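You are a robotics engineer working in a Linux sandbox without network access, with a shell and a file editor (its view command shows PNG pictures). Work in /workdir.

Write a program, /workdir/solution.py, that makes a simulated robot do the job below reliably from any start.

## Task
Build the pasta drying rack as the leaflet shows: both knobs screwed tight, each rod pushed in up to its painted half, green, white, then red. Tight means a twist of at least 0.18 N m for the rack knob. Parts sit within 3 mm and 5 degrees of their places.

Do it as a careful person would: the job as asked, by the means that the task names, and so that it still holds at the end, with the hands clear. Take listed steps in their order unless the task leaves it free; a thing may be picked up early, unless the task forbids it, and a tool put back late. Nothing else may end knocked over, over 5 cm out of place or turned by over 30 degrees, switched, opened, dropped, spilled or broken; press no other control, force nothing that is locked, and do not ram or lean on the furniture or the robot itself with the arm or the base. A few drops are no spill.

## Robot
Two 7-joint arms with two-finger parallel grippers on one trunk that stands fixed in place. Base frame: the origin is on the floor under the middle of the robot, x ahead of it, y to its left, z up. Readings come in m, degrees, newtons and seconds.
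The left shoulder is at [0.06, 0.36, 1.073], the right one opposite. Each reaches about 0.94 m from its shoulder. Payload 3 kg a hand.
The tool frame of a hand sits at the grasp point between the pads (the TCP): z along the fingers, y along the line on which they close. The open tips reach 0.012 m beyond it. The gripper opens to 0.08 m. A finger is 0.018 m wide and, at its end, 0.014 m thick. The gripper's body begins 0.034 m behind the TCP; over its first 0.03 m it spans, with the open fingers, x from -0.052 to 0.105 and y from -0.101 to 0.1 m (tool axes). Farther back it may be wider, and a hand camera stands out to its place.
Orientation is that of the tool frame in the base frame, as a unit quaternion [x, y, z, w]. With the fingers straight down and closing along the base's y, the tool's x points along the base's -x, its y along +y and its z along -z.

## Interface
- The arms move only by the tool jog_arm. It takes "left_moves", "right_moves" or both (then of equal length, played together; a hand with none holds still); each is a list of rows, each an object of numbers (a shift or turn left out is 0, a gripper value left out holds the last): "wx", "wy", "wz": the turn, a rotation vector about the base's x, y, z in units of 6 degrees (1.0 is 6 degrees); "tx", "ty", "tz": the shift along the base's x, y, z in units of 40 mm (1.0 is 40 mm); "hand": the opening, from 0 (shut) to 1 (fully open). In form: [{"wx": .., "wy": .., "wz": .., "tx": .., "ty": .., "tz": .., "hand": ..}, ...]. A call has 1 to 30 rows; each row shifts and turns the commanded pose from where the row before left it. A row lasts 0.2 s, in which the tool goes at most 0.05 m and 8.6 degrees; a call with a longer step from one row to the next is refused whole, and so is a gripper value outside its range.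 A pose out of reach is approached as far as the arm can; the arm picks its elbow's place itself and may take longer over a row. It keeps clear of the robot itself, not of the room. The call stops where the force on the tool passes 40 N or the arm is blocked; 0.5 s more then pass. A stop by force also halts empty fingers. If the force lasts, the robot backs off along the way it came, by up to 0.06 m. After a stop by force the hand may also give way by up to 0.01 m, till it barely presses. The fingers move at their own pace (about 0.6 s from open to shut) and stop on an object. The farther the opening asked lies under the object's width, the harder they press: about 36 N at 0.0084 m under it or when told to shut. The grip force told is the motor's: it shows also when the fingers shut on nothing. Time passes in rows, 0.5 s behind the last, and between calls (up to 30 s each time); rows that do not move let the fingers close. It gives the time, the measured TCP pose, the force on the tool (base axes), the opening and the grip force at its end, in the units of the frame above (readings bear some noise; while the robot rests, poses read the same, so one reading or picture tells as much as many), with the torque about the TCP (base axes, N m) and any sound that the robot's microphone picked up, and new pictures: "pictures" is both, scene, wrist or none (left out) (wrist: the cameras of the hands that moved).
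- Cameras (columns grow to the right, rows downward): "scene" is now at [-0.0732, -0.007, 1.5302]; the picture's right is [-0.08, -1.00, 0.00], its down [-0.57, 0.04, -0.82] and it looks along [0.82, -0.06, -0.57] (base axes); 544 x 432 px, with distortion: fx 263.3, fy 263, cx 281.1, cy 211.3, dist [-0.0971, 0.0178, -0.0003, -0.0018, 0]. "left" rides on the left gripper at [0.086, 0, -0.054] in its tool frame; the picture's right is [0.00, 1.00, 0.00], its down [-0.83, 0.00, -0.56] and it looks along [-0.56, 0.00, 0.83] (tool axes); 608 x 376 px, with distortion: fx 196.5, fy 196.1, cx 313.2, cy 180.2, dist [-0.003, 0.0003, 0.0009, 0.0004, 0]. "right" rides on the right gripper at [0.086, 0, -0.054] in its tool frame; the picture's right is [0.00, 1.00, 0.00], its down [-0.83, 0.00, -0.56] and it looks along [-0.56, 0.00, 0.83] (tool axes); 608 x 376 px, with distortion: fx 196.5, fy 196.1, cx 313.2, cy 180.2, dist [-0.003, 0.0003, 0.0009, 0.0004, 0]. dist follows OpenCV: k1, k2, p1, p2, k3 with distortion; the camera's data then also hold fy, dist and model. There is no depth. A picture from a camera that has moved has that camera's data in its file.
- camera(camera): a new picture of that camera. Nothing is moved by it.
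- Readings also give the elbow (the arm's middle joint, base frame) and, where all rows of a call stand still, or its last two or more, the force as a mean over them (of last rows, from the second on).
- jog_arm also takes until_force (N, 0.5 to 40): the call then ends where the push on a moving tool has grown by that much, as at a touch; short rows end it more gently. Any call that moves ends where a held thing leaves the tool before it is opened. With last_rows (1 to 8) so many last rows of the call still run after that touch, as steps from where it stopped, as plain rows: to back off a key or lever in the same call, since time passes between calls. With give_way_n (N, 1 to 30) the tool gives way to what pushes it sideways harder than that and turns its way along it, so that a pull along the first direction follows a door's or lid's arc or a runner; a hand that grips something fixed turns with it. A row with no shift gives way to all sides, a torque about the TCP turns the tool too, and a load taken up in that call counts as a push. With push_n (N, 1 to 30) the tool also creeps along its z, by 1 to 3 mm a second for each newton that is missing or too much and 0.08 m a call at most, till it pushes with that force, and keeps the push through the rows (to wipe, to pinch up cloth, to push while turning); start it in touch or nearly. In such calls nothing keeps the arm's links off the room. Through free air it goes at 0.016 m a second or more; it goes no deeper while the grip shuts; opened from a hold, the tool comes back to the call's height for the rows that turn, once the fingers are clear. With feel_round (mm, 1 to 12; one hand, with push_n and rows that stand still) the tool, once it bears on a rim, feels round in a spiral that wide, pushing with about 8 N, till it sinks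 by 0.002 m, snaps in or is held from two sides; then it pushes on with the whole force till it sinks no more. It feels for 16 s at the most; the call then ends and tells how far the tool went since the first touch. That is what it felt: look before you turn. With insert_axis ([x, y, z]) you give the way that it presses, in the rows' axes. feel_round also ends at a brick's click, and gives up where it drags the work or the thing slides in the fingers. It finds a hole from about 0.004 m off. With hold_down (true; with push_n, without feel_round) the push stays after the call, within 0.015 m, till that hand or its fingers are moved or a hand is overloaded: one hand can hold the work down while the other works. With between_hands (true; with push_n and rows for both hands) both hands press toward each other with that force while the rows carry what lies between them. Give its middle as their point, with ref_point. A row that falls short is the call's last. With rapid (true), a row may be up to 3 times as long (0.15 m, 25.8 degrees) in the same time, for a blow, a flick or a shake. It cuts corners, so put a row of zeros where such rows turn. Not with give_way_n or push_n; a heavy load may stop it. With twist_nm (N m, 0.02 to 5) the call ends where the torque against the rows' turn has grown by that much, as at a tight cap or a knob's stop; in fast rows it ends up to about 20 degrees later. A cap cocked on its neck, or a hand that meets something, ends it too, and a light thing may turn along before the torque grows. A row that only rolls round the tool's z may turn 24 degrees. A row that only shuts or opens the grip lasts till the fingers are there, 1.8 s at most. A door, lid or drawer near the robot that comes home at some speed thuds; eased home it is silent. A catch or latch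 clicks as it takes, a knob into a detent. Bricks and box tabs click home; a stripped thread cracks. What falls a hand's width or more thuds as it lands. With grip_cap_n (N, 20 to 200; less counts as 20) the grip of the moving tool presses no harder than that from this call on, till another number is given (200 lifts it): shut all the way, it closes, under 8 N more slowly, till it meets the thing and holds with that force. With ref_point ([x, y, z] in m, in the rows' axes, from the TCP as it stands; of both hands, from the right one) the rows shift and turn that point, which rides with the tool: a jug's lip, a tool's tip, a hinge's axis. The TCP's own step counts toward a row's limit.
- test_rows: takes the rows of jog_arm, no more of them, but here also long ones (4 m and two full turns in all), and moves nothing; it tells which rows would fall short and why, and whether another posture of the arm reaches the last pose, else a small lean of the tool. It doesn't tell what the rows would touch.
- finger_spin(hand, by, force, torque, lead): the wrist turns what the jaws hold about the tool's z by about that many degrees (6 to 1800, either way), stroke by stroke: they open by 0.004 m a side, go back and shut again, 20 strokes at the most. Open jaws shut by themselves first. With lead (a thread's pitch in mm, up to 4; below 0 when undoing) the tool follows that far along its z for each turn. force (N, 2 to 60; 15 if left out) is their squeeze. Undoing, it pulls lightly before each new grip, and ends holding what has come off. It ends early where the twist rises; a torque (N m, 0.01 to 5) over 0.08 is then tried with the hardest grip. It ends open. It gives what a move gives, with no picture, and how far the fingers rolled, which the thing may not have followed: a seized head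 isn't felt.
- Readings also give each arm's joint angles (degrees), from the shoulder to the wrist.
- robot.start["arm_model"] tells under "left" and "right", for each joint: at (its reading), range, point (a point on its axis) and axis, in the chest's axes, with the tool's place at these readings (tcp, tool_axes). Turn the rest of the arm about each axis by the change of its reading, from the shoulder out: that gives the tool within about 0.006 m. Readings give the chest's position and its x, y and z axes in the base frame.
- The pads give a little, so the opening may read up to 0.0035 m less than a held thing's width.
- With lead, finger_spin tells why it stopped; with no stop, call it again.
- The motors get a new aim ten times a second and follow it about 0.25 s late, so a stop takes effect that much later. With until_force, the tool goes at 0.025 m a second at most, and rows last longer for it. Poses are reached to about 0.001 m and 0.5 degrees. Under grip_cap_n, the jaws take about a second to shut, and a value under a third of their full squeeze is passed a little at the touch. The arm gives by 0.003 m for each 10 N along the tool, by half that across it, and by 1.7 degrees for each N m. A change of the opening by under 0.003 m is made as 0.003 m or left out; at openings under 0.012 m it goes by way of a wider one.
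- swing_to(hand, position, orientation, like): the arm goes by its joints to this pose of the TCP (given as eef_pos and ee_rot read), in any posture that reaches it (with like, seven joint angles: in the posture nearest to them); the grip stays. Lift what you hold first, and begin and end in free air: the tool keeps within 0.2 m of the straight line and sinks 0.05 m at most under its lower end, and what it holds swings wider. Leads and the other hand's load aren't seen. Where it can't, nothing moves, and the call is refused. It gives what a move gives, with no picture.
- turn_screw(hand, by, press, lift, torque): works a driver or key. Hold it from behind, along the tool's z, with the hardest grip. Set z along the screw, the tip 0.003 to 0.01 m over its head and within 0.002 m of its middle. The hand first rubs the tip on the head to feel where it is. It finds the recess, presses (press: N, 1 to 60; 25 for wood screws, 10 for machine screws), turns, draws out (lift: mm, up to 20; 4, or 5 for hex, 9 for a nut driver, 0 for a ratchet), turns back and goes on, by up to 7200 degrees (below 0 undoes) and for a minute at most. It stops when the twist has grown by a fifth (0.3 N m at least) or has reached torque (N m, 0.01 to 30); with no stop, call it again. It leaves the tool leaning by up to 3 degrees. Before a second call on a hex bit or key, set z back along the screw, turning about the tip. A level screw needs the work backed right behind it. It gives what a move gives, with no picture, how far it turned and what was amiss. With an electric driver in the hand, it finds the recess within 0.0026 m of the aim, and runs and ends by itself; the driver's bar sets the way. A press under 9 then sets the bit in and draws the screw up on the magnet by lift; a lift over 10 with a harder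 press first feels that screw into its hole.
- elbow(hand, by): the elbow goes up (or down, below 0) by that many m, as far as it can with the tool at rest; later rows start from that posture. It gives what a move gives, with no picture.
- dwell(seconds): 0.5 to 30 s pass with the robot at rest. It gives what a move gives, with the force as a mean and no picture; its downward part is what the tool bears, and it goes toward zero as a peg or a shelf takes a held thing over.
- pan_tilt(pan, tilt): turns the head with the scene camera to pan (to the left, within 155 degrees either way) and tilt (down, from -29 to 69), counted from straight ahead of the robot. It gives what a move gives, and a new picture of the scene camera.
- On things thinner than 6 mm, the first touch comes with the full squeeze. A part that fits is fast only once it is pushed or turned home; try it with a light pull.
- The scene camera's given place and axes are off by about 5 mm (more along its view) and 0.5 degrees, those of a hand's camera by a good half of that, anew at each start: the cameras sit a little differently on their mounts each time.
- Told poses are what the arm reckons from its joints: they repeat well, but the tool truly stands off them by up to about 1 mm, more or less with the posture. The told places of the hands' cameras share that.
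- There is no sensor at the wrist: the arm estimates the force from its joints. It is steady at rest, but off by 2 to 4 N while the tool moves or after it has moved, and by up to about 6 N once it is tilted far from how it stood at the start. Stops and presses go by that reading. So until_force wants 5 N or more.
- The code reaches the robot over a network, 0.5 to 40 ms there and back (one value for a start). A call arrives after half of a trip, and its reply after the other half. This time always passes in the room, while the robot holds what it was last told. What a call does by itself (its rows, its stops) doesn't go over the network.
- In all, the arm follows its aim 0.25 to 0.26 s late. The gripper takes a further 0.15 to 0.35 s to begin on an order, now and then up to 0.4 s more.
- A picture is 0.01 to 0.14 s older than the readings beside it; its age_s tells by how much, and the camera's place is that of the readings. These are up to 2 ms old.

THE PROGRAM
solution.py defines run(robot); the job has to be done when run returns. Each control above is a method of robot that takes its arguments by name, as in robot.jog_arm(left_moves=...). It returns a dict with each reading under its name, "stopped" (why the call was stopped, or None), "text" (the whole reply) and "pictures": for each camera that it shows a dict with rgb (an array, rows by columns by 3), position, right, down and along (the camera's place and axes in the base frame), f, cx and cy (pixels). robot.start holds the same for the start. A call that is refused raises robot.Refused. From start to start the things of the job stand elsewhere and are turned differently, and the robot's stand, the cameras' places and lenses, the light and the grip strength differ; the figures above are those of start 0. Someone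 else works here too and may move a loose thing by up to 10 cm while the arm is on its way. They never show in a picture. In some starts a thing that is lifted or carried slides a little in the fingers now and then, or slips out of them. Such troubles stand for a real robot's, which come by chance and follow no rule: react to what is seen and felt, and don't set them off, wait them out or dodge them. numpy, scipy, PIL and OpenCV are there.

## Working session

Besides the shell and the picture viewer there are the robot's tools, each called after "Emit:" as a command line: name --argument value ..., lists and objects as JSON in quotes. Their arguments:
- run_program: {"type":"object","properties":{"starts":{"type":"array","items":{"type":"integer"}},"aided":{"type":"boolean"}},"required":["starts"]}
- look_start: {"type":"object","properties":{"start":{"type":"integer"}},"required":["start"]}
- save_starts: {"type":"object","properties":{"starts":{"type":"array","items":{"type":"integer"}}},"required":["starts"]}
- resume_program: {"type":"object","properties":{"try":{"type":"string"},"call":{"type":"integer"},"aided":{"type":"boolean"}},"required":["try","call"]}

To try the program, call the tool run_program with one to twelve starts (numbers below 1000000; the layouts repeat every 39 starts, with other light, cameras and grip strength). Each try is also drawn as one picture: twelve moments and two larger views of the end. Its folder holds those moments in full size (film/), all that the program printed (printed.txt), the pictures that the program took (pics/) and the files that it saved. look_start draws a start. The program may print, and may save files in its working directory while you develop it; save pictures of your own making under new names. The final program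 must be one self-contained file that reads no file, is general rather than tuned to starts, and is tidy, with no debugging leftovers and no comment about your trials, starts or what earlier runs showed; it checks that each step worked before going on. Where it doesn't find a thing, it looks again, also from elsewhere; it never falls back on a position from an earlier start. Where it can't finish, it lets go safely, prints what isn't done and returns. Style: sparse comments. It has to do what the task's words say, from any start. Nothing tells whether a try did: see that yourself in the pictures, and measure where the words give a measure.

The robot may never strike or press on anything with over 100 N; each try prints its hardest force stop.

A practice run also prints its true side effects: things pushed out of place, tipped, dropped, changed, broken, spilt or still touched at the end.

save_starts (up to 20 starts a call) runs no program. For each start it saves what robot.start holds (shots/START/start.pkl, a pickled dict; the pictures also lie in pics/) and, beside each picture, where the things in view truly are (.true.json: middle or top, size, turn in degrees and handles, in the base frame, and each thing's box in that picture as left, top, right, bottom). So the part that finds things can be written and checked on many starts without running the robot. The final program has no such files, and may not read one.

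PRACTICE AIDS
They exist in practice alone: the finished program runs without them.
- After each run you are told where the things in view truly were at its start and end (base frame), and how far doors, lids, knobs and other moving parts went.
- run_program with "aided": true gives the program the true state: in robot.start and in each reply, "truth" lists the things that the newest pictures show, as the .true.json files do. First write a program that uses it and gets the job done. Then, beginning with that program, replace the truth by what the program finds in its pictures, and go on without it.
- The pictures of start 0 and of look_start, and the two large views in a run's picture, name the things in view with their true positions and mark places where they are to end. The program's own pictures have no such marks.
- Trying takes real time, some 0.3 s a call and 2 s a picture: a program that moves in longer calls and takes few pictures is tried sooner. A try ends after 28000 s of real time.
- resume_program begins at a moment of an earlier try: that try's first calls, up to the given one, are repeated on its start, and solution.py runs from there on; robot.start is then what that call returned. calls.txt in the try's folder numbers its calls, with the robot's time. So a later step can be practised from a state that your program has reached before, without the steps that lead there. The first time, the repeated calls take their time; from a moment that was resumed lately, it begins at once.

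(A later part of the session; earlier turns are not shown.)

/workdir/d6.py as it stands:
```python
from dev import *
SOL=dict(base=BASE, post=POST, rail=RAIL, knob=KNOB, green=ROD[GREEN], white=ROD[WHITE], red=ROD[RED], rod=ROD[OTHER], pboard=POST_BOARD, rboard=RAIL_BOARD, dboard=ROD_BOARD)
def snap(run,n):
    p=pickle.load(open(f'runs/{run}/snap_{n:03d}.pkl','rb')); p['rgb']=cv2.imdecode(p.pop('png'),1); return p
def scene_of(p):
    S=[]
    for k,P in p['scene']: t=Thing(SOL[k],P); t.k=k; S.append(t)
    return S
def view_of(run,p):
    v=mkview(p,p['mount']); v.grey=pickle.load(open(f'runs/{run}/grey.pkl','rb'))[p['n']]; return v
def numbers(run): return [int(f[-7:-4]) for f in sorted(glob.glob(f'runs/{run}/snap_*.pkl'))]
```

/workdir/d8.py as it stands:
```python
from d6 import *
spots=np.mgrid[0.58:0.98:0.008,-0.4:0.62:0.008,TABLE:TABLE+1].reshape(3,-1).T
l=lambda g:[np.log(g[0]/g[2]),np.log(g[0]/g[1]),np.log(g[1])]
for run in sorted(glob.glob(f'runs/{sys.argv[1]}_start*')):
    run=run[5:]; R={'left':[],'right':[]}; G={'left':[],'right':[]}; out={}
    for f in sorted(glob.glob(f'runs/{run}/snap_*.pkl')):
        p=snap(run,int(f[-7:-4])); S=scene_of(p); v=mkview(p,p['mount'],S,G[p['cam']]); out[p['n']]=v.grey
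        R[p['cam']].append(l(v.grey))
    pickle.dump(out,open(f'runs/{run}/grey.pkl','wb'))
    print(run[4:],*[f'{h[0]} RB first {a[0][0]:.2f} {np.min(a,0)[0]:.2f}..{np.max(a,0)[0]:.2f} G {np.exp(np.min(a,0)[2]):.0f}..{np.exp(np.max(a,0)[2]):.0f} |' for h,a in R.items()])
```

Emit:
run_program --starts '[0,1,2,7,4,5,6,8,10,3,11,9]' --aided true

```text
start 0: the program ran to its end; ended at 380 s after 401 calls; force stops 0; side effects: none; picture: runs/025_start0/film.png
truly, at the start (base frame, m): rack post middle [0.739, 0.298, 0.89], turned -90.0 degrees; rack post middle [0.811, 0.298, 0.89], turned -90.0 degrees; rack rail middle [0.682, 0.033, 0.797], turned -90.0 degrees; green drying rod middle [0.715, -0.21, 0.79], turned -91.0 degrees; green drying rod middle [0.712, -0.352, 0.79], turned -91.0 degrees; white drying rod middle [0.715, -0.174, 0.79], turned -91.0 degrees; white drying rod middle [0.714, -0.282, 0.79], turned -91.0 degrees; white drying rod middle [0.712, -0.39, 0.79], turned -91.0 degrees; red drying rod middle [0.714, -0.246, 0.79], turned -91.0 degrees; red drying rod middle [0.713, -0.318, 0.79], turned -91.0 degrees; rack knob middle [0.66, 0.378, 0.807], turned -90.0 degrees; rack knob middle [0.66, 0.298, 0.807], turned -90.0 degrees; rail board middle [0.682, 0.033, 0.771], turned -90.0 degrees; pasta rack base middle [0.82, 0.033, 0.779], turned -90.0 degrees; post board middle [0.735, 0.353, 0.783], turned -90.0 degrees; rod board middle [0.714, -0.281, 0.774], turned -91.0 degrees
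truly, at the end (base frame, m): rack post middle [0.82, -0.107, 0.881], turned -90.0 degrees; rack post middle [0.811, 0.298, 0.89], turned -90.0 degrees; rack rail middle [0.682, 0.033, 0.797], turned -90.0 degrees; green drying rod middle [0.715, -0.21, 0.79], turned -91.0 degrees; green drying rod middle [0.712, -0.352, 0.79], turned -91.0 degrees; white drying rod middle [0.715, -0.174, 0.79], turned -91.0 degrees; white drying rod middle [0.714, -0.282, 0.79], turned -91.0 degrees; white drying rod middle [0.712, -0.39, 0.79], turned -91.0 degrees; red drying rod middle [0.714, -0.246, 0.79], turned -91.0 degrees; red drying rod middle [0.713, -0.318, 0.79], turned -91.0 degrees; rack knob middle [0.66, 0.378, 0.807], turned -90.0 degrees; rack knob middle [0.66, 0.298, 0.807], turned -90.0 degrees; post board middle [0.735, 0.353, 0.783], turned -90.0 degrees
Trouble: let go on purpose
post DONE right post

start 1: the program ran to its end; ended at 119 s after 90 calls; force stops 0; side effects: none; picture: runs/025_start1/film.png
truly, at the start (base frame, m): rack post middle [0.739, 0.298, 0.89], turned -90.0 degrees; rack post middle [0.811, 0.298, 0.89], turned -90.0 degrees; rack rail middle [0.682, 0.033, 0.797], turned -90.0 degrees; green drying rod middle [0.727, -0.205, 0.79], turned -89.0 degrees; green drying rod middle [0.729, -0.346, 0.79], turned -89.0 degrees; white drying rod middle [0.727, -0.169, 0.79], turned -89.0 degrees; white drying rod middle [0.728, -0.277, 0.79], turned -89.0 degrees; white drying rod middle [0.73, -0.385, 0.79], turned -89.0 degrees; red drying rod middle [0.728, -0.241, 0.79], turned -89.0 degrees; red drying rod middle [0.729, -0.313, 0.79], turned -89.0 degrees; rack knob middle [0.66, 0.378, 0.807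], turned -90.0 degrees; rack knob middle [0.66, 0.298, 0.807], turned -90.0 degrees; post board middle [0.735, 0.353, 0.783], turned -90.0 degrees; rail board middle [0.682, 0.033, 0.771], turned -90.0 degrees; pasta rack base middle [0.82, 0.033, 0.779], turned -90.0 degrees; rod board middle [0.728, -0.276, 0.774], turned -89.0 degrees
truly, at the end (base frame, m): rack post middle [0.82, -0.107, 0.881], turned -89.0 degrees; rack post middle [0.82, 0.173, 0.881], turned -90.0 degrees; rack rail middle [0.682, 0.033, 0.797], turned -90.0 degrees; green drying rod middle [0.727, -0.205, 0.79], turned -89.0 degrees; green drying rod middle [0.729, -0.346, 0.79], turned -89.0 degrees; white drying rod middle [0.727, -0.169, 0.79], turned -89.0 degrees; white drying rod middle [0.728, -0.277, 0.79], turned -89.0 degrees; white drying rod middle [0.73, -0.385, 0.79], turned -89.0 degrees; red drying rod middle [0.728, -0.241, 0.79], turned -89.0 degrees; red drying rod middle [0.729, -0.313, 0.79], turned -89.0 degrees; rack knob middle [0.66, 0.378, 0.807], turned -90.0 degrees; rack knob middle [0.66, 0.298, 0.807], turned -90.0 degrees; post board middle [0.735, 0.353, 0.783], turned -90.0 degrees
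Trouble: let go on purpose
post DONE left post

start 2: the program ran to its end; ended at 79 s after 57 calls; force stops 0; side effects: none; picture: runs/025_start2/film.png
truly, at the start (base frame, m): rack post middle [0.739, 0.498, 0.89], turned -90.0 degrees; rack post middle [0.811, 0.498, 0.89], turned -90.0 degrees; rack rail middle [0.682, 0.233, 0.797], turned -90.0 degrees; green drying rod middle [0.735, -0.016, 0.79], turned -90.0 degrees; green drying rod middle [0.735, -0.158, 0.79], turned -90.0 degrees; white drying rod middle [0.735, 0.02, 0.79], turned -90.0 degrees; white drying rod middle [0.735, -0.088, 0.79], turned -90.0 degrees; white drying rod middle [0.735, -0.196, 0.79], turned -90.0 degrees; red drying rod middle [0.735, -0.052, 0.79], turned -90.0 degrees; red drying rod middle [0.735, -0.124, 0.79], turned -90.0 degrees; rack knob middle [0.66, 0.578, 0.807], turned -90.0 degrees; rack knob middle [0.66, 0.498, 0.807], turned -90.0 degrees; rod board middle [0.735, -0.087, 0.774], turned -90.0 degrees; rail board middle [0.682, 0.233, 0.771], turned -90.0 degrees
truly, at the end (base frame, m): rack post middle [0.82, 0.093, 0.881], turned -90.0 degrees; rack post middle [0.811, 0.498, 0.89], turned -90.0 degrees; rack rail middle [0.682, 0.233, 0.797], turned -90.0 degrees; green drying rod middle [0.735, -0.016, 0.79], turned -90.0 degrees; green drying rod middle [0.735, -0.158, 0.79], turned -90.0 degrees; white drying rod middle [0.735, 0.02, 0.79], turned -90.0 degrees; white drying rod middle [0.735, -0.088, 0.79], turned -90.0 degrees; white drying rod middle [0.735, -0.196, 0.79], turned -90.0 degrees; red drying rod middle [0.735, -0.052, 0.79], turned -90.0 degrees; red drying rod middle [0.735, -0.124, 0.79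], turned -90.0 degrees; rack knob middle [0.66, 0.578, 0.807], turned -90.0 degrees; rack knob middle [0.66, 0.498, 0.807], turned -90.0 degrees; post board middle [0.735, 0.553, 0.783], turned -90.0 degrees
Trouble: let go on purpose
post DONE right post

start 7: the program ran to its end; ended at 461 s after 200 calls; force stops 0; side effects: none; picture: runs/025_start7/film.png
truly, at the start (base frame, m): rack post middle [0.789, 0.298, 0.89], turned -90.0 degrees; rack post middle [0.861, 0.298, 0.89], turned -90.0 degrees; rack rail middle [0.732, 0.033, 0.797], turned -90.0 degrees; green drying rod middle [0.808, -0.21, 0.79], turned -89.0 degrees; green drying rod middle [0.809, -0.352, 0.79], turned -89.0 degrees; white drying rod middle [0.807, -0.174, 0.79], turned -89.0 degrees; white drying rod middle [0.808, -0.282, 0.79], turned -89.0 degrees; white drying rod middle [0.81, -0.39, 0.79], turned -89.0 degrees; red drying rod middle [0.808, -0.246, 0.79], turned -89.0 degrees; red drying rod middle [0.809, -0.318, 0.79], turned -89.0 degrees; rack knob middle [0.71, 0.378, 0.807], turned -90.0 degrees; rack knob middle [0.71, 0.298, 0.807], turned -90.0 degrees; post board middle [0.785, 0.353, 0.783], turned -90.0 degrees; rod board middle [0.808, -0.281, 0.774], turned -89.0 degrees; rail board middle [0.732, 0.033, 0.771], turned -90.0 degrees
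truly, at the end (base frame, m): rack post middle [0.833, -0.107, 0.881], turned -88.0 degrees; rack post middle [0.83, 0.326, 0.786], turned -103.0 degrees; rack rail middle [0.726, 0.032, 0.797], turned -89.0 degrees; green drying rod middle [0.808, -0.21, 0.79], turned -89.0 degrees; green drying rod middle [0.809, -0.352, 0.79], turned -89.0 degrees; white drying rod middle [0.807, -0.174, 0.79], turned -89.0 degrees; white drying rod middle [0.808, -0.282, 0.79], turned -89.0 degrees; white drying rod middle [0.81, -0.39, 0.79], turned -89.0 degrees; red drying rod middle [0.808, -0.246, 0.79], turned -89.0 degrees; red drying rod middle [0.809, -0.318, 0.79], turned -89.0 degrees; rack knob middle [0.71, 0.378, 0.807], turned -90.0 degrees; rack knob middle [0.71, 0.298, 0.807], turned -90.0 degrees
Trouble: let go on purpose
Trouble: a part lies where it cannot be taken
Trouble: a part lies where it cannot be taken
Trouble: a part lies where it cannot be taken
Trouble: a part lies where it cannot be taken
Trouble: a part lies where it cannot be taken
post GAVE UP left post

start 4: the program ran to its end; ended at 251 s after 142 calls; force stops 0; side effects: none; picture: runs/025_start4/film.png
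truly, at the start (base frame, m): rack post middle [0.739, 0.398, 0.89], turned -90.0 degrees; rack post middle [0.811, 0.398, 0.89], turned -90.0 degrees; rack rail middle [0.682, 0.133, 0.797], turned -90.0 degrees; green drying rod middle [0.735, -0.116, 0.79], turned -90.0 degrees; green drying rod middle [0.735, -0.258, 0.79], turned -90.0 degrees; white drying rod middle [0.735, -0.08, 0.79], turned -90.0 degrees; white drying rod middle [0.735, -0.188, 0.79], turned -90.0 degrees; white drying rod middle [0.735, -0.296, 0.79], turned -90.0 degrees; red drying rod middle [0.735, -0.152, 0.79], turned -90.0 degrees; red drying rod middle [0.735, -0.224, 0.79], turned -90.0 degrees; rack knob middle [0.66, 0.478, 0.807], turned -90.0 degrees; rack knob middle [0.66, 0.398, 0.807], turned -90.0 degrees; rail board middle [0.682, 0.133, 0.771], turned -90.0 degrees; pasta rack base middle [0.82, 0.133, 0.779], turned -90.0 degrees; rod board middle [0.735, -0.187, 0.774], turned -90.0 degrees; post board middle [0.735, 0.453, 0.783], turned -90.0 degrees
truly, at the end (base frame, m): rack post middle [0.82, -0.007, 0.881], turned -90.0 degrees; rack post middle [0.82, 0.273, 0.881], turned -90.0 degrees; rack rail middle [0.82, 0.133, 0.973], turned 90.0 degrees; green drying rod middle [0.735, -0.116, 0.79], turned -90.0 degrees; green drying rod middle [0.735, -0.258, 0.79], turned -90.0 degrees; white drying rod middle [0.735, -0.08, 0.79], turned -90.0 degrees; white drying rod middle [0.735, -0.188, 0.79], turned -90.0 degrees; white drying rod middle [0.735, -0.296, 0.79], turned -90.0 degrees; red drying rod middle [0.735, -0.152, 0.79], turned -90.0 degrees; red drying rod middle [0.735, -0.224, 0.79], turned -90.0 degrees; rack knob middle [0.66, 0.478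, 0.807], turned -90.0 degrees; rack knob middle [0.66, 0.398, 0.807], turned -90.0 degrees; post board middle [0.735, 0.453, 0.783], turned -90.0 degrees
Trouble: let go on purpose
rail DONE rail

start 5: the program ran to its end; ended at 153 s after 108 calls; force stops 0; side effects: none; picture: runs/025_start5/film.png
truly, at the start (base frame, m): rack post middle [0.739, 0.298, 0.89], turned -90.0 degrees; rack post middle [0.811, 0.298, 0.89], turned -90.0 degrees; rack rail middle [0.682, 0.033, 0.797], turned -90.0 degrees; green drying rod middle [0.706, -0.207, 0.79], turned -91.0 degrees; green drying rod middle [0.702, -0.349, 0.79], turned -91.0 degrees; white drying rod middle [0.707, -0.171, 0.79], turned -91.0 degrees; white drying rod middle [0.704, -0.279, 0.79], turned -91.0 degrees; white drying rod middle [0.701, -0.387, 0.79], turned -91.0 degrees; red drying rod middle [0.705, -0.243, 0.79], turned -91.0 degrees; red drying rod middle [0.703, -0.315, 0.79], turned -91.0 degrees; rack knob middle [0.66, 0.378, 0.807], turned -90.0 degrees; rack knob middle [0.66, 0.298, 0.807], turned -90.0 degrees; rod board middle [0.704, -0.278, 0.774], turned -91.0 degrees; rail board middle [0.682, 0.033, 0.771], turned -90.0 degrees; post board middle [0.735, 0.353, 0.783], turned -90.0 degrees; pasta rack base middle [0.82, 0.033, 0.779], turned -90.0 degrees
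truly, at the end (base frame, m): rack post middle [0.82, -0.107, 0.882], turned -90.0 degrees; rack post middle [0.82, 0.173, 0.881], turned -90.0 degrees; rack rail middle [0.82, 0.032, 0.973], turned -90.0 degrees; green drying rod middle [0.706, -0.207, 0.79], turned -91.0 degrees; green drying rod middle [0.702, -0.349, 0.79], turned -91.0 degrees; white drying rod middle [0.707, -0.171, 0.79], turned -91.0 degrees; white drying rod middle [0.704, -0.279, 0.79], turned -91.0 degrees; white drying rod middle [0.701, -0.387, 0.79], turned -91.0 degrees; red drying rod middle [0.705, -0.243, 0.79], turned -91.0 degrees; red drying rod middle [0.703, -0.315, 0.79], turned -91.0 degrees; rack knob middle [0.66, 0.378, 0.807], turned -90.0 degrees; rack knob middle [0.66, 0.298, 0.807], turned -90.0 degrees; post board middle [0.735, 0.353, 0.783], turned -90.0 degrees
Trouble: let go on purpose
rail DONE rail

start 6: the program ran to its end; ended at 367 s after 195 calls; force stops 0; side effects: none; picture: runs/025_start6/film.png
truly, at the start (base frame, m): rack post middle [0.739, 0.348, 0.89], turned -90.0 degrees; rack post middle [0.811, 0.348, 0.89], turned -90.0 degrees; rack rail middle [0.682, 0.083, 0.797], turned -90.0 degrees; green drying rod middle [0.727, -0.164, 0.79], turned -90.0 degrees; green drying rod middle [0.726, -0.306, 0.79], turned -91.0 degrees; white drying rod middle [0.728, -0.128, 0.79], turned -90.0 degrees; white drying rod middle [0.727, -0.236, 0.79], turned -90.0 degrees; white drying rod middle [0.726, -0.344, 0.79], turned -90.0 degrees; red drying rod middle [0.727, -0.2, 0.79], turned -90.0 degrees; red drying rod middle [0.727, -0.272, 0.79], turned -90.0 degrees; rack knob middle [0.66, 0.428, 0.807], turned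 -90.0 degrees; rack knob middle [0.66, 0.348, 0.807], turned -90.0 degrees; rail board middle [0.682, 0.083, 0.771], turned -90.0 degrees; pasta rack base middle [0.82, 0.083, 0.779], turned -90.0 degrees; post board middle [0.735, 0.403, 0.783], turned -90.0 degrees; pasta rack leaflet middle [1.045, 0.083, 0.893], turned -90.0 degrees
truly, at the end (base frame, m): rack post middle [0.82, -0.057, 0.881], turned -91.0 degrees; rack post middle [0.82, 0.223, 0.882], turned -89.0 degrees; rack rail middle [0.82, 0.084, 0.973], turned -90.0 degrees; green drying rod middle [0.727, -0.164, 0.79], turned -90.0 degrees; green drying rod middle [0.726, -0.306, 0.79], turned -91.0 degrees; white drying rod middle [0.728, -0.128, 0.79], turned -90.0 degrees; white drying rod middle [0.727, -0.236, 0.79], turned -90.0 degrees; white drying rod middle [0.726, -0.344, 0.79], turned -90.0 degrees; red drying rod middle [0.727, -0.2, 0.79], turned -90.0 degrees; red drying rod middle [0.727, -0.272, 0.79], turned -90.0 degrees; rack knob middle [0.82, -0.057, 1.009], turned 109.0 degrees; rack knob middle [0.66, 0.349, 0.807], turned -90.0 degrees; post board middle [0.735, 0.404, 0.783], turned -90.0 degrees
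Trouble: let go on purpose
knob recovered

start 8: the program ran to its end; ended at 557 s after 237 calls; force stops 0; side effects: none; picture: runs/025_start8/film.png
truly, at the start (base frame, m): rack post middle [0.739, 0.298, 0.89], turned -90.0 degrees; rack post middle [0.811, 0.298, 0.89], turned -90.0 degrees; rack rail middle [0.682, 0.033, 0.797], turned -90.0 degrees; green drying rod middle [0.735, -0.216, 0.79], turned -90.0 degrees; green drying rod middle [0.735, -0.358, 0.79], turned -90.0 degrees; white drying rod middle [0.735, -0.18, 0.79], turned -90.0 degrees; white drying rod middle [0.735, -0.288, 0.79], turned -90.0 degrees; white drying rod middle [0.735, -0.396, 0.79], turned -90.0 degrees; red drying rod middle [0.735, -0.252, 0.79], turned -90.0 degrees; red drying rod middle [0.735, -0.324, 0.79], turned -90.0 degrees; rack knob middle [0.66, 0.378, 0.807], turned -90.0 degrees; rack knob middle [0.66, 0.298, 0.807], turned -90.0 degrees; rail board middle [0.682, 0.033, 0.771], turned -90.0 degrees; rod board middle [0.735, -0.287, 0.774], turned -90.0 degrees; post board middle [0.735, 0.353, 0.783], turned -90.0 degrees; pasta rack base middle [0.82, 0.033, 0.779], turned -90.0 degrees
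truly, at the end (base frame, m): rack post middle [0.82, -0.107, 0.881], turned -89.0 degrees; rack post middle [0.82, 0.173, 0.881], turned -90.0 degrees; rack rail middle [0.82, 0.032, 0.973], turned -90.0 degrees; green drying rod middle [0.735, -0.216, 0.79], turned -90.0 degrees; green drying rod middle [0.735, -0.358, 0.79], turned -90.0 degrees; white drying rod middle [0.735, -0.18, 0.79], turned -90.0 degrees; white drying rod middle [0.735, -0.288, 0.79], turned -90.0 degrees; white drying rod middle [0.735, -0.396, 0.79], turned -90.0 degrees; red drying rod middle [0.735, -0.252, 0.79], turned -90.0 degrees; red drying rod middle [0.735, -0.324, 0.79], turned -90.0 degrees; rack knob middle [0.66, 0.378, 0.807], turned -90.0 degrees; rack knob middle [0.773, 0.229, 0.773], turned 73.0 degrees; post board middle [0.735, 0.353, 0.783], turned -90.0 degrees
Trouble: let go on purpose
Trouble: a part lies where it cannot be taken
Trouble: a part lies where it cannot be taken
Trouble: a part lies where it cannot be taken
Trouble: a part lies where it cannot be taken
Trouble: a part lies where it cannot be taken
knob GAVE UP left knob

start 10: the program ran to its end; ended at 674 s after 315 calls; force stops 0; side effects: none; picture: runs/025_start10/film.png
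truly, at the start (base frame, m): rack post middle [0.739, 0.398, 0.89], turned -90.0 degrees; rack post middle [0.811, 0.398, 0.89], turned -90.0 degrees; rack rail middle [0.682, 0.133, 0.797], turned -90.0 degrees; green drying rod middle [0.735, -0.116, 0.79], turned -90.0 degrees; green drying rod middle [0.735, -0.258, 0.79], turned -90.0 degrees; white drying rod middle [0.735, -0.08, 0.79], turned -90.0 degrees; white drying rod middle [0.735, -0.188, 0.79], turned -90.0 degrees; white drying rod middle [0.735, -0.296, 0.79], turned -90.0 degrees; red drying rod middle [0.735, -0.152, 0.79], turned -90.0 degrees; red drying rod middle [0.735, -0.224, 0.79], turned -90.0 degrees; rack knob middle [0.66, 0.478, 0.807], turned -90.0 degrees; rack knob middle [0.66, 0.398, 0.807], turned -90.0 degrees; rail board middle [0.682, 0.133, 0.771], turned -90.0 degrees; rod board middle [0.735, -0.187, 0.774], turned -90.0 degrees
truly, at the end (base frame, m): rack post middle [0.82, -0.007, 0.881], turned -90.0 degrees; rack post middle [0.82, 0.273, 0.881], turned -90.0 degrees; rack rail middle [0.819, 0.132, 0.973], turned -90.0 degrees; green drying rod middle [0.735, -0.116, 0.79], turned -90.0 degrees; green drying rod middle [0.735, -0.258, 0.79], turned -90.0 degrees; white drying rod middle [0.735, -0.08, 0.79], turned -90.0 degrees; white drying rod middle [0.735, -0.188, 0.79], turned -90.0 degrees; white drying rod middle [0.735, -0.296, 0.79], turned -90.0 degrees; red drying rod middle [0.735, -0.152, 0.79], turned -90.0 degrees; red drying rod middle [0.735, -0.224, 0.79], turned -90.0 degrees; rack knob middle [0.855, -0.057, 0.785], turned -61.0 degrees; rack knob middle [0.66, 0.398, 0.807], turned -90.0 degrees; post board middle [0.735, 0.453,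 0.783], turned -90.0 degrees
Trouble: let go on purpose
Trouble: a knob is not on its stud
Trouble: a part lies where it cannot be taken
Trouble: a part lies where it cannot be taken
Trouble: a part lies where it cannot be taken
Trouble: a part lies where it cannot be taken
knob GAVE UP right knob

start 3: the program ran to its end; ended at 344 s after 204 calls; force stops 0; side effects: none; picture: runs/025_start3/film.png
truly, at the start (base frame, m): rack post middle [0.739, 0.398, 0.89], turned -90.0 degrees; rack post middle [0.811, 0.398, 0.89], turned -90.0 degrees; rack rail middle [0.682, 0.133, 0.797], turned -90.0 degrees; green drying rod middle [0.731, -0.107, 0.79], turned -90.0 degrees; green drying rod middle [0.731, -0.249, 0.79], turned -90.0 degrees; white drying rod middle [0.731, -0.071, 0.79], turned -90.0 degrees; white drying rod middle [0.731, -0.179, 0.79], turned -90.0 degrees; white drying rod middle [0.731, -0.287, 0.79], turned -90.0 degrees; red drying rod middle [0.731, -0.143, 0.79], turned -90.0 degrees; red drying rod middle [0.731, -0.215, 0.79], turned -90.0 degrees; rack knob middle [0.66, 0.478, 0.807], turned -90.0 degrees; rack knob middle [0.66, 0.398, 0.807], turned -90.0 degrees; rod board middle [0.731, -0.178, 0.774], turned -90.0 degrees; rail board middle [0.682, 0.133, 0.771], turned -90.0 degrees; post board middle [0.735, 0.453, 0.783], turned -90.0 degrees
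truly, at the end (base frame, m): rack post middle [0.82, -0.007, 0.881], turned -90.0 degrees; rack post middle [0.82, 0.273, 0.881], turned -90.0 degrees; rack rail middle [0.82, 0.133, 0.973], turned -90.0 degrees; green drying rod middle [0.818, 0.238, 0.973], turned -90.0 degrees; green drying rod middle [0.731, -0.249, 0.79], turned -90.0 degrees; white drying rod middle [0.73, -0.072, 0.79], turned -90.0 degrees; white drying rod middle [0.731, -0.18, 0.79], turned -90.0 degrees; white drying rod middle [0.731, -0.288, 0.79], turned -90.0 degrees; red drying rod middle [0.731, -0.144, 0.79], turned -90.0 degrees; red drying rod middle [0.731, -0.216, 0.79], turned -90.0 degrees; rack knob middle [0.66, 0.478, 0.807], turned -90.0 degrees; rack knob middle [0.66, 0.398, 0.807], turned -90.0 degrees; post board middle [0.735, 0.453, 0.783], turned -90.0 degrees
Trouble: let go on purpose
rod DONE rod 1

start 11: the program ran to its end; ended at 390 s after 240 calls; force stops 0; side effects: none; picture: runs/025_start11/film.png
truly, at the start (base frame, m): rack post middle [0.739, 0.298, 0.89], turned -90.0 degrees; rack post middle [0.811, 0.298, 0.89], turned -90.0 degrees; rack rail middle [0.682, 0.033, 0.797], turned -90.0 degrees; green drying rod middle [0.7, -0.207, 0.79], turned -88.0 degrees; green drying rod middle [0.705, -0.349, 0.79], turned -88.0 degrees; white drying rod middle [0.699, -0.171, 0.79], turned -88.0 degrees; white drying rod middle [0.702, -0.279, 0.79], turned -88.0 degrees; white drying rod middle [0.706, -0.387, 0.79], turned -88.0 degrees; red drying rod middle [0.701, -0.243, 0.79], turned -88.0 degrees; red drying rod middle [0.704, -0.315, 0.79], turned -88.0 degrees; rack knob middle [0.66, 0.378, 0.807], turned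 -90.0 degrees; rack knob middle [0.66, 0.298, 0.807], turned -90.0 degrees; rail board middle [0.682, 0.033, 0.771], turned -90.0 degrees; rod board middle [0.702, -0.278, 0.774], turned -88.0 degrees; post board middle [0.735, 0.353, 0.783], turned -90.0 degrees; pasta rack base middle [0.82, 0.033, 0.779], turned -90.0 degrees
truly, at the end (base frame, m): rack post middle [0.82, -0.107, 0.881], turned -90.0 degrees; rack post middle [0.82, 0.173, 0.881], turned -90.0 degrees; rack rail middle [0.82, 0.033, 0.973], turned -90.0 degrees; green drying rod middle [0.7, -0.207, 0.79], turned -88.0 degrees; green drying rod middle [0.705, -0.349, 0.79], turned -88.0 degrees; white drying rod middle [0.699, -0.171, 0.79], turned -88.0 degrees; white drying rod middle [0.819, 0.033, 0.973], turned -91.0 degrees; white drying rod middle [0.706, -0.387, 0.79], turned -88.0 degrees; red drying rod middle [0.701, -0.243, 0.79], turned -88.0 degrees; red drying rod middle [0.704, -0.315, 0.79], turned -88.0 degrees; rack knob middle [0.66, 0.378, 0.807], turned -90.0 degrees; rack knob middle [0.66, 0.298, 0.807], turned -90.0 degrees; post board middle [0.735, 0.353, 0.783], turned -90.0 degrees
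Trouble: let go on purpose
rod DONE rod 4

start 9: the program ran to its end; ended at 396 s after 239 calls; force stops 0; side effects: none; picture: runs/025_start9/film.png
truly, at the start (base frame, m): rack post middle [0.78, 0.345, 0.89], turned -89.0 degrees; rack post middle [0.852, 0.346, 0.89], turned -89.0 degrees; rack rail middle [0.732, 0.083, 0.797], turned -90.0 degrees; green drying rod middle [0.769, -0.158, 0.79], turned -88.0 degrees; green drying rod middle [0.773, -0.3, 0.79], turned -88.0 degrees; white drying rod middle [0.768, -0.122, 0.79], turned -88.0 degrees; white drying rod middle [0.771, -0.23, 0.79], turned -88.0 degrees; white drying rod middle [0.774, -0.338, 0.79], turned -88.0 degrees; red drying rod middle [0.77, -0.194, 0.79], turned -88.0 degrees; red drying rod middle [0.772, -0.266, 0.79], turned -88.0 degrees; rack knob middle [0.699, 0.423, 0.807], turned -89.0 degrees; rack knob middle [0.701, 0.343, 0.807], turned -89.0 degrees; rail board middle [0.732, 0.083, 0.771], turned -90.0 degrees; rod board middle [0.771, -0.229, 0.774], turned -88.0 degrees; post board middle [0.774, 0.399, 0.783], turned -89.0 degrees; pasta rack base middle [0.87, 0.083, 0.779], turned -90.0 degrees
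truly, at the end (base frame, m): rack post middle [0.84, -0.057, 0.881], turned -90.0 degrees; rack post middle [0.838, 0.223, 0.881], turned -90.0 degrees; rack rail middle [0.84, 0.082, 0.973], turned -90.0 degrees; green drying rod middle [0.769, -0.158, 0.79], turned -88.0 degrees; green drying rod middle [0.773, -0.3, 0.79], turned -88.0 degrees; white drying rod middle [0.768, -0.122, 0.79], turned -88.0 degrees; white drying rod middle [0.771, -0.23, 0.79], turned -88.0 degrees; white drying rod middle [0.774, -0.338, 0.79], turned -88.0 degrees; red drying rod middle [0.77, -0.194, 0.79], turned -88.0 degrees; red drying rod middle [0.84, -0.022, 0.973], turned -89.0 degrees; rack knob middle [0.699, 0.423, 0.807], turned -89.0 degrees; rack knob middle [0.701, 0.343, 0.807], turned -89.0 degrees; post board middle [0.774, 0.399, 0.783], turned -89.0 degrees
Trouble: let go on purpose
rod DONE rod 7
```

```bash
cd /workdir; export OMP_NUM_THREADS=1; for s in 7 8 10 0 4 6 3 11 9; do echo "== $s"; grep -h "DROP\|SPOT\|PLAN\|FAILED" runs/025_start$s/log.txt | head -$([ $s = 7 -o $s = 8 -o $s = 10 ] && echo 9 || echo 12) | cut -c1-130 | grep -v "on purpose"; done; python3 d8.py 025 >/dev/null; for s in 7 8 10; do grep "look .*look_close" runs/025_start$s/log.txt | awk '{printf $1" "}'; echo;  grep "look .*look_down" runs/025_start$s/log.txt | awk '{printf $1" "}'; echo; done
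```

```text
== 7
DROP at [829 202 843]
SPOT 7s 2 0.63 err[-0.4 1.4 0.5] 27.6 z [0.05 1.00 0.00]
SPOT 10s 4 0.73 err[2.8 0.2 0.5] 12.7 z [0.05 1.00 0.01]
PLANNING err[2.8 0.2 0.5] 12.7 z [0.05 1.00 0.01]
FAILED a part lies where it cannot be taken
SPOT 7s 2 0.65 err[-0.8 0.4 1.4] -4.4 z [0.05 1.00 -0.00]
SPOT 10s 4 0.73 err[2.9 0.1 0.4] 10.4 z [0.05 1.00 0.00]
PLANNING err[2.9 0.1 0.4] 10.4 z [0.05 1.00 0.00]
== 8
DROP at [758 176 1032]
SPOT 7s 2 0.93 err[-1.4 0.0 7.7] z [0.00 0.02 1.00]
SPOT 12s 4 0.83 err[-1.2 0.7 1.5] z [0.01 0.01 -1.00]
PLANNING err[-1.2 0.7 1.5] z [0.01 0.01 -1.00]
FAILED a part lies where it cannot be taken
SPOT 7s 2 0.96 err[-1.6 0.2 2.2] z [0.02 -0.01 -1.00]
SPOT 12s 4 0.82 err[-1.4 0.7 1.9] z [-0.00 0.01 -1.00]
PLANNING err[-1.4 0.7 1.9] z [-0.00 0.01 -1.00]
== 10
DROP at [723 169 1032]
SPOT 8s 2 0.92 err[-0.7 -0.6 1.3] z [0.01 -0.00 -1.00]
SPOT 13s 4 0.85 err[-0.3 -0.5 1.1] z [0.02 -0.00 -1.00]
PLANNING err[-0.3 -0.5 1.1] z [0.02 -0.00 -1.00]
PLAN 4s left hold [-1 0 11] [0.50 0.00 0.87] tool z [-0.11 0.48 -0.87] x [-0.23 0.84 0.49] to [639 663 786]
SPOT 7s 2 0.95 err[0.4 -0.9 -0.0] z [0.02 0.02 -1.00]
SPOT 14s 4 0.93 err[-0.0 -1.0 7.0] z [-0.02 -0.02 1.00]
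PLANNING err[-0.0 -1.0 7.0] z [-0.02 -0.02 1.00]
== 0
DROP at [719 103 842]
SPOT 7s 2 0.84 err[-1.5 -0.7 1.7] 0.3 z [0.97 -0.23 0.00]
SPOT 11s 4 0.72 err[0.2 -0.6 0.4] 43.6 z [0.97 -0.22 -0.00]
PLANNING err[0.2 -0.6 0.4] 43.6 z [0.97 -0.22 -0.00]
PLAN 43s left hold [-3 0 89] [0.98 0.00 0.17] tool z [0.17 -0.03 -0.99] x [-0.96 0.22 -0.17] to [739 546 771]
SPOT 6s 2 0.73 err[0.7 0.5 -0.2] -1.4 z [-0.98 0.18 -0.00]
SPOT 11s 4 0.73 err[0.7 0.3 0.9] 9.6 z [-0.98 0.17 0.01]
PLANNING err[0.7 0.3 0.9] 9.6 z [-0.98 0.17 0.01]
PLAN 1s left hold [0 0 140] [0.98 0.00 -0.17] tool z [0.16 -0.03 -0.99] x [-0.97 0.17 -0.17] to None
== 4
DROP at [679 135 990]
SPOT 10s 2 0.90 err[-0.7 0.3 1.8] 0.0 z [0.00 0.00 1.00]
SPOT 15s 4 0.91 err[-0.3 0.1 0.9] 0.0 z [0.00 0.00 1.00]
PLANNING err[-0.3 0.1 0.9] 0.0 z [0.00 0.00 1.00]
PLAN 1s left hold [0 18 0] [-0.00 -0.34 -0.94] tool z [-0.06 0.33 -0.94] x [-0.15 0.93 0.34] to None
== 6
DROP at [680 341 1033]
SPOT 8s 2 0.72 err[-0.2 0.6 -1.9] tilt86 z [0.70 0.71 -0.05]
SPOT 13s 4 0.67 err[-0.1 0.7 1.1] tilt86 z [0.67 -0.73 0.10]
PLANNING err[-0.1 0.7 1.1] tilt86 z [0.67 -0.73 0.10]
PLAN 1s left hold [-6 -0 16] [0.94 0.00 -0.34] tool z [-0.15 0.20 -0.97] x [0.66 -0.71 -0.25] to [660 429 794]
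== 3
DROP at [630 -20 960]
SPOT 4s 2 0.78 err[-0.3 0.5 1.1] -1.1 tilt96 z [-0.10 0.16 0.98]
SPOT 7s 4 0.77 err[-0.2 0.6 1.4] -1.1 tilt96 z [-0.10 0.16 0.98]
PLANNING err[-0.2 0.6 1.4] -1.1 tilt96 z [-0.10 0.16 0.98]
PLAN 3s right hold [-30 0 3] [0.00 0.00 -1.00] tool z [0.10 0.10 -0.99] x [-0.99 -0.02 -0.10] to [730 -107 789]
== 11
DROP at [638 34 1018]
SPOT 4s 2 0.54 err[-0.6 -0.2 -0.8] 3.7 tilt96 z [-0.09 -0.05 0.99]
SPOT 6s 4 0.57 err[-0.8 0.4 -0.5] 3.6 tilt96 z [-0.09 0.12 0.99]
PLANNING err[-0.8 0.4 -0.5] 3.6 tilt96 z [-0.09 0.12 0.99]
PLAN 9s right hold [-31 0 3] [0.17 0.00 -0.98] tool z [0.26 0.14 -0.96] x [-0.97 0.01 -0.26] to [703 -280 789]
== 9
DROP at [694 -23 983]
SPOT 4s 2 0.85 err[-0.4 0.2 -0.1] -1.7 tilt96 z [-0.11 0.10 0.99]
SPOT 7s 4 0.81 err[-0.2 0.6 0.6] -1.7 tilt96 z [-0.10 0.14 0.99]
PLANNING err[-0.2 0.6 0.6] -1.7 tilt96 z [-0.10 0.14 0.99]
PLAN 3s right hold [-30 0 3] [0.00 0.00 -1.00] tool z [0.10 0.13 -0.99] x [-0.99 -0.01 -0.10] to [772 -267 789]
FAILED the rack or a board is not to be seen
90 96 114 120 139 145 163 169 187 193 
82 85 106 109 131 134 155 158 179 182 
127 133 151 157 175 181 200 206 224 230 
119 122 143 146 167 170 192 195 216 219 
125 131 168 174 295 
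117 120 160 163 200 203 243 246 255 258 287 290 306 309 
```

```bash
cd /workdir && cat mk.sh && wc -l src/*.py && ls old && cp -r src old/src_v6a
```

```text
#!/bin/bash
cd /workdir; cat src/[a-z]_*.py > solution.py
[ "$1" = final ] || cat devlog.py >> solution.py
python3 -m py_compile solution.py && wc -l solution.py
   77 src/a_head.py
  168 src/b_shapes.py
  262 src/c_vision.py
  199 src/d_arm.py
  736 src/e_job.py
    4 src/x_run.py
 1446 total
sol_015.py
sol_016.py
src_v1
src_v2
src_v3
src_v3b
src_v4a
src_v4b
src_v5a
src_v5b
```

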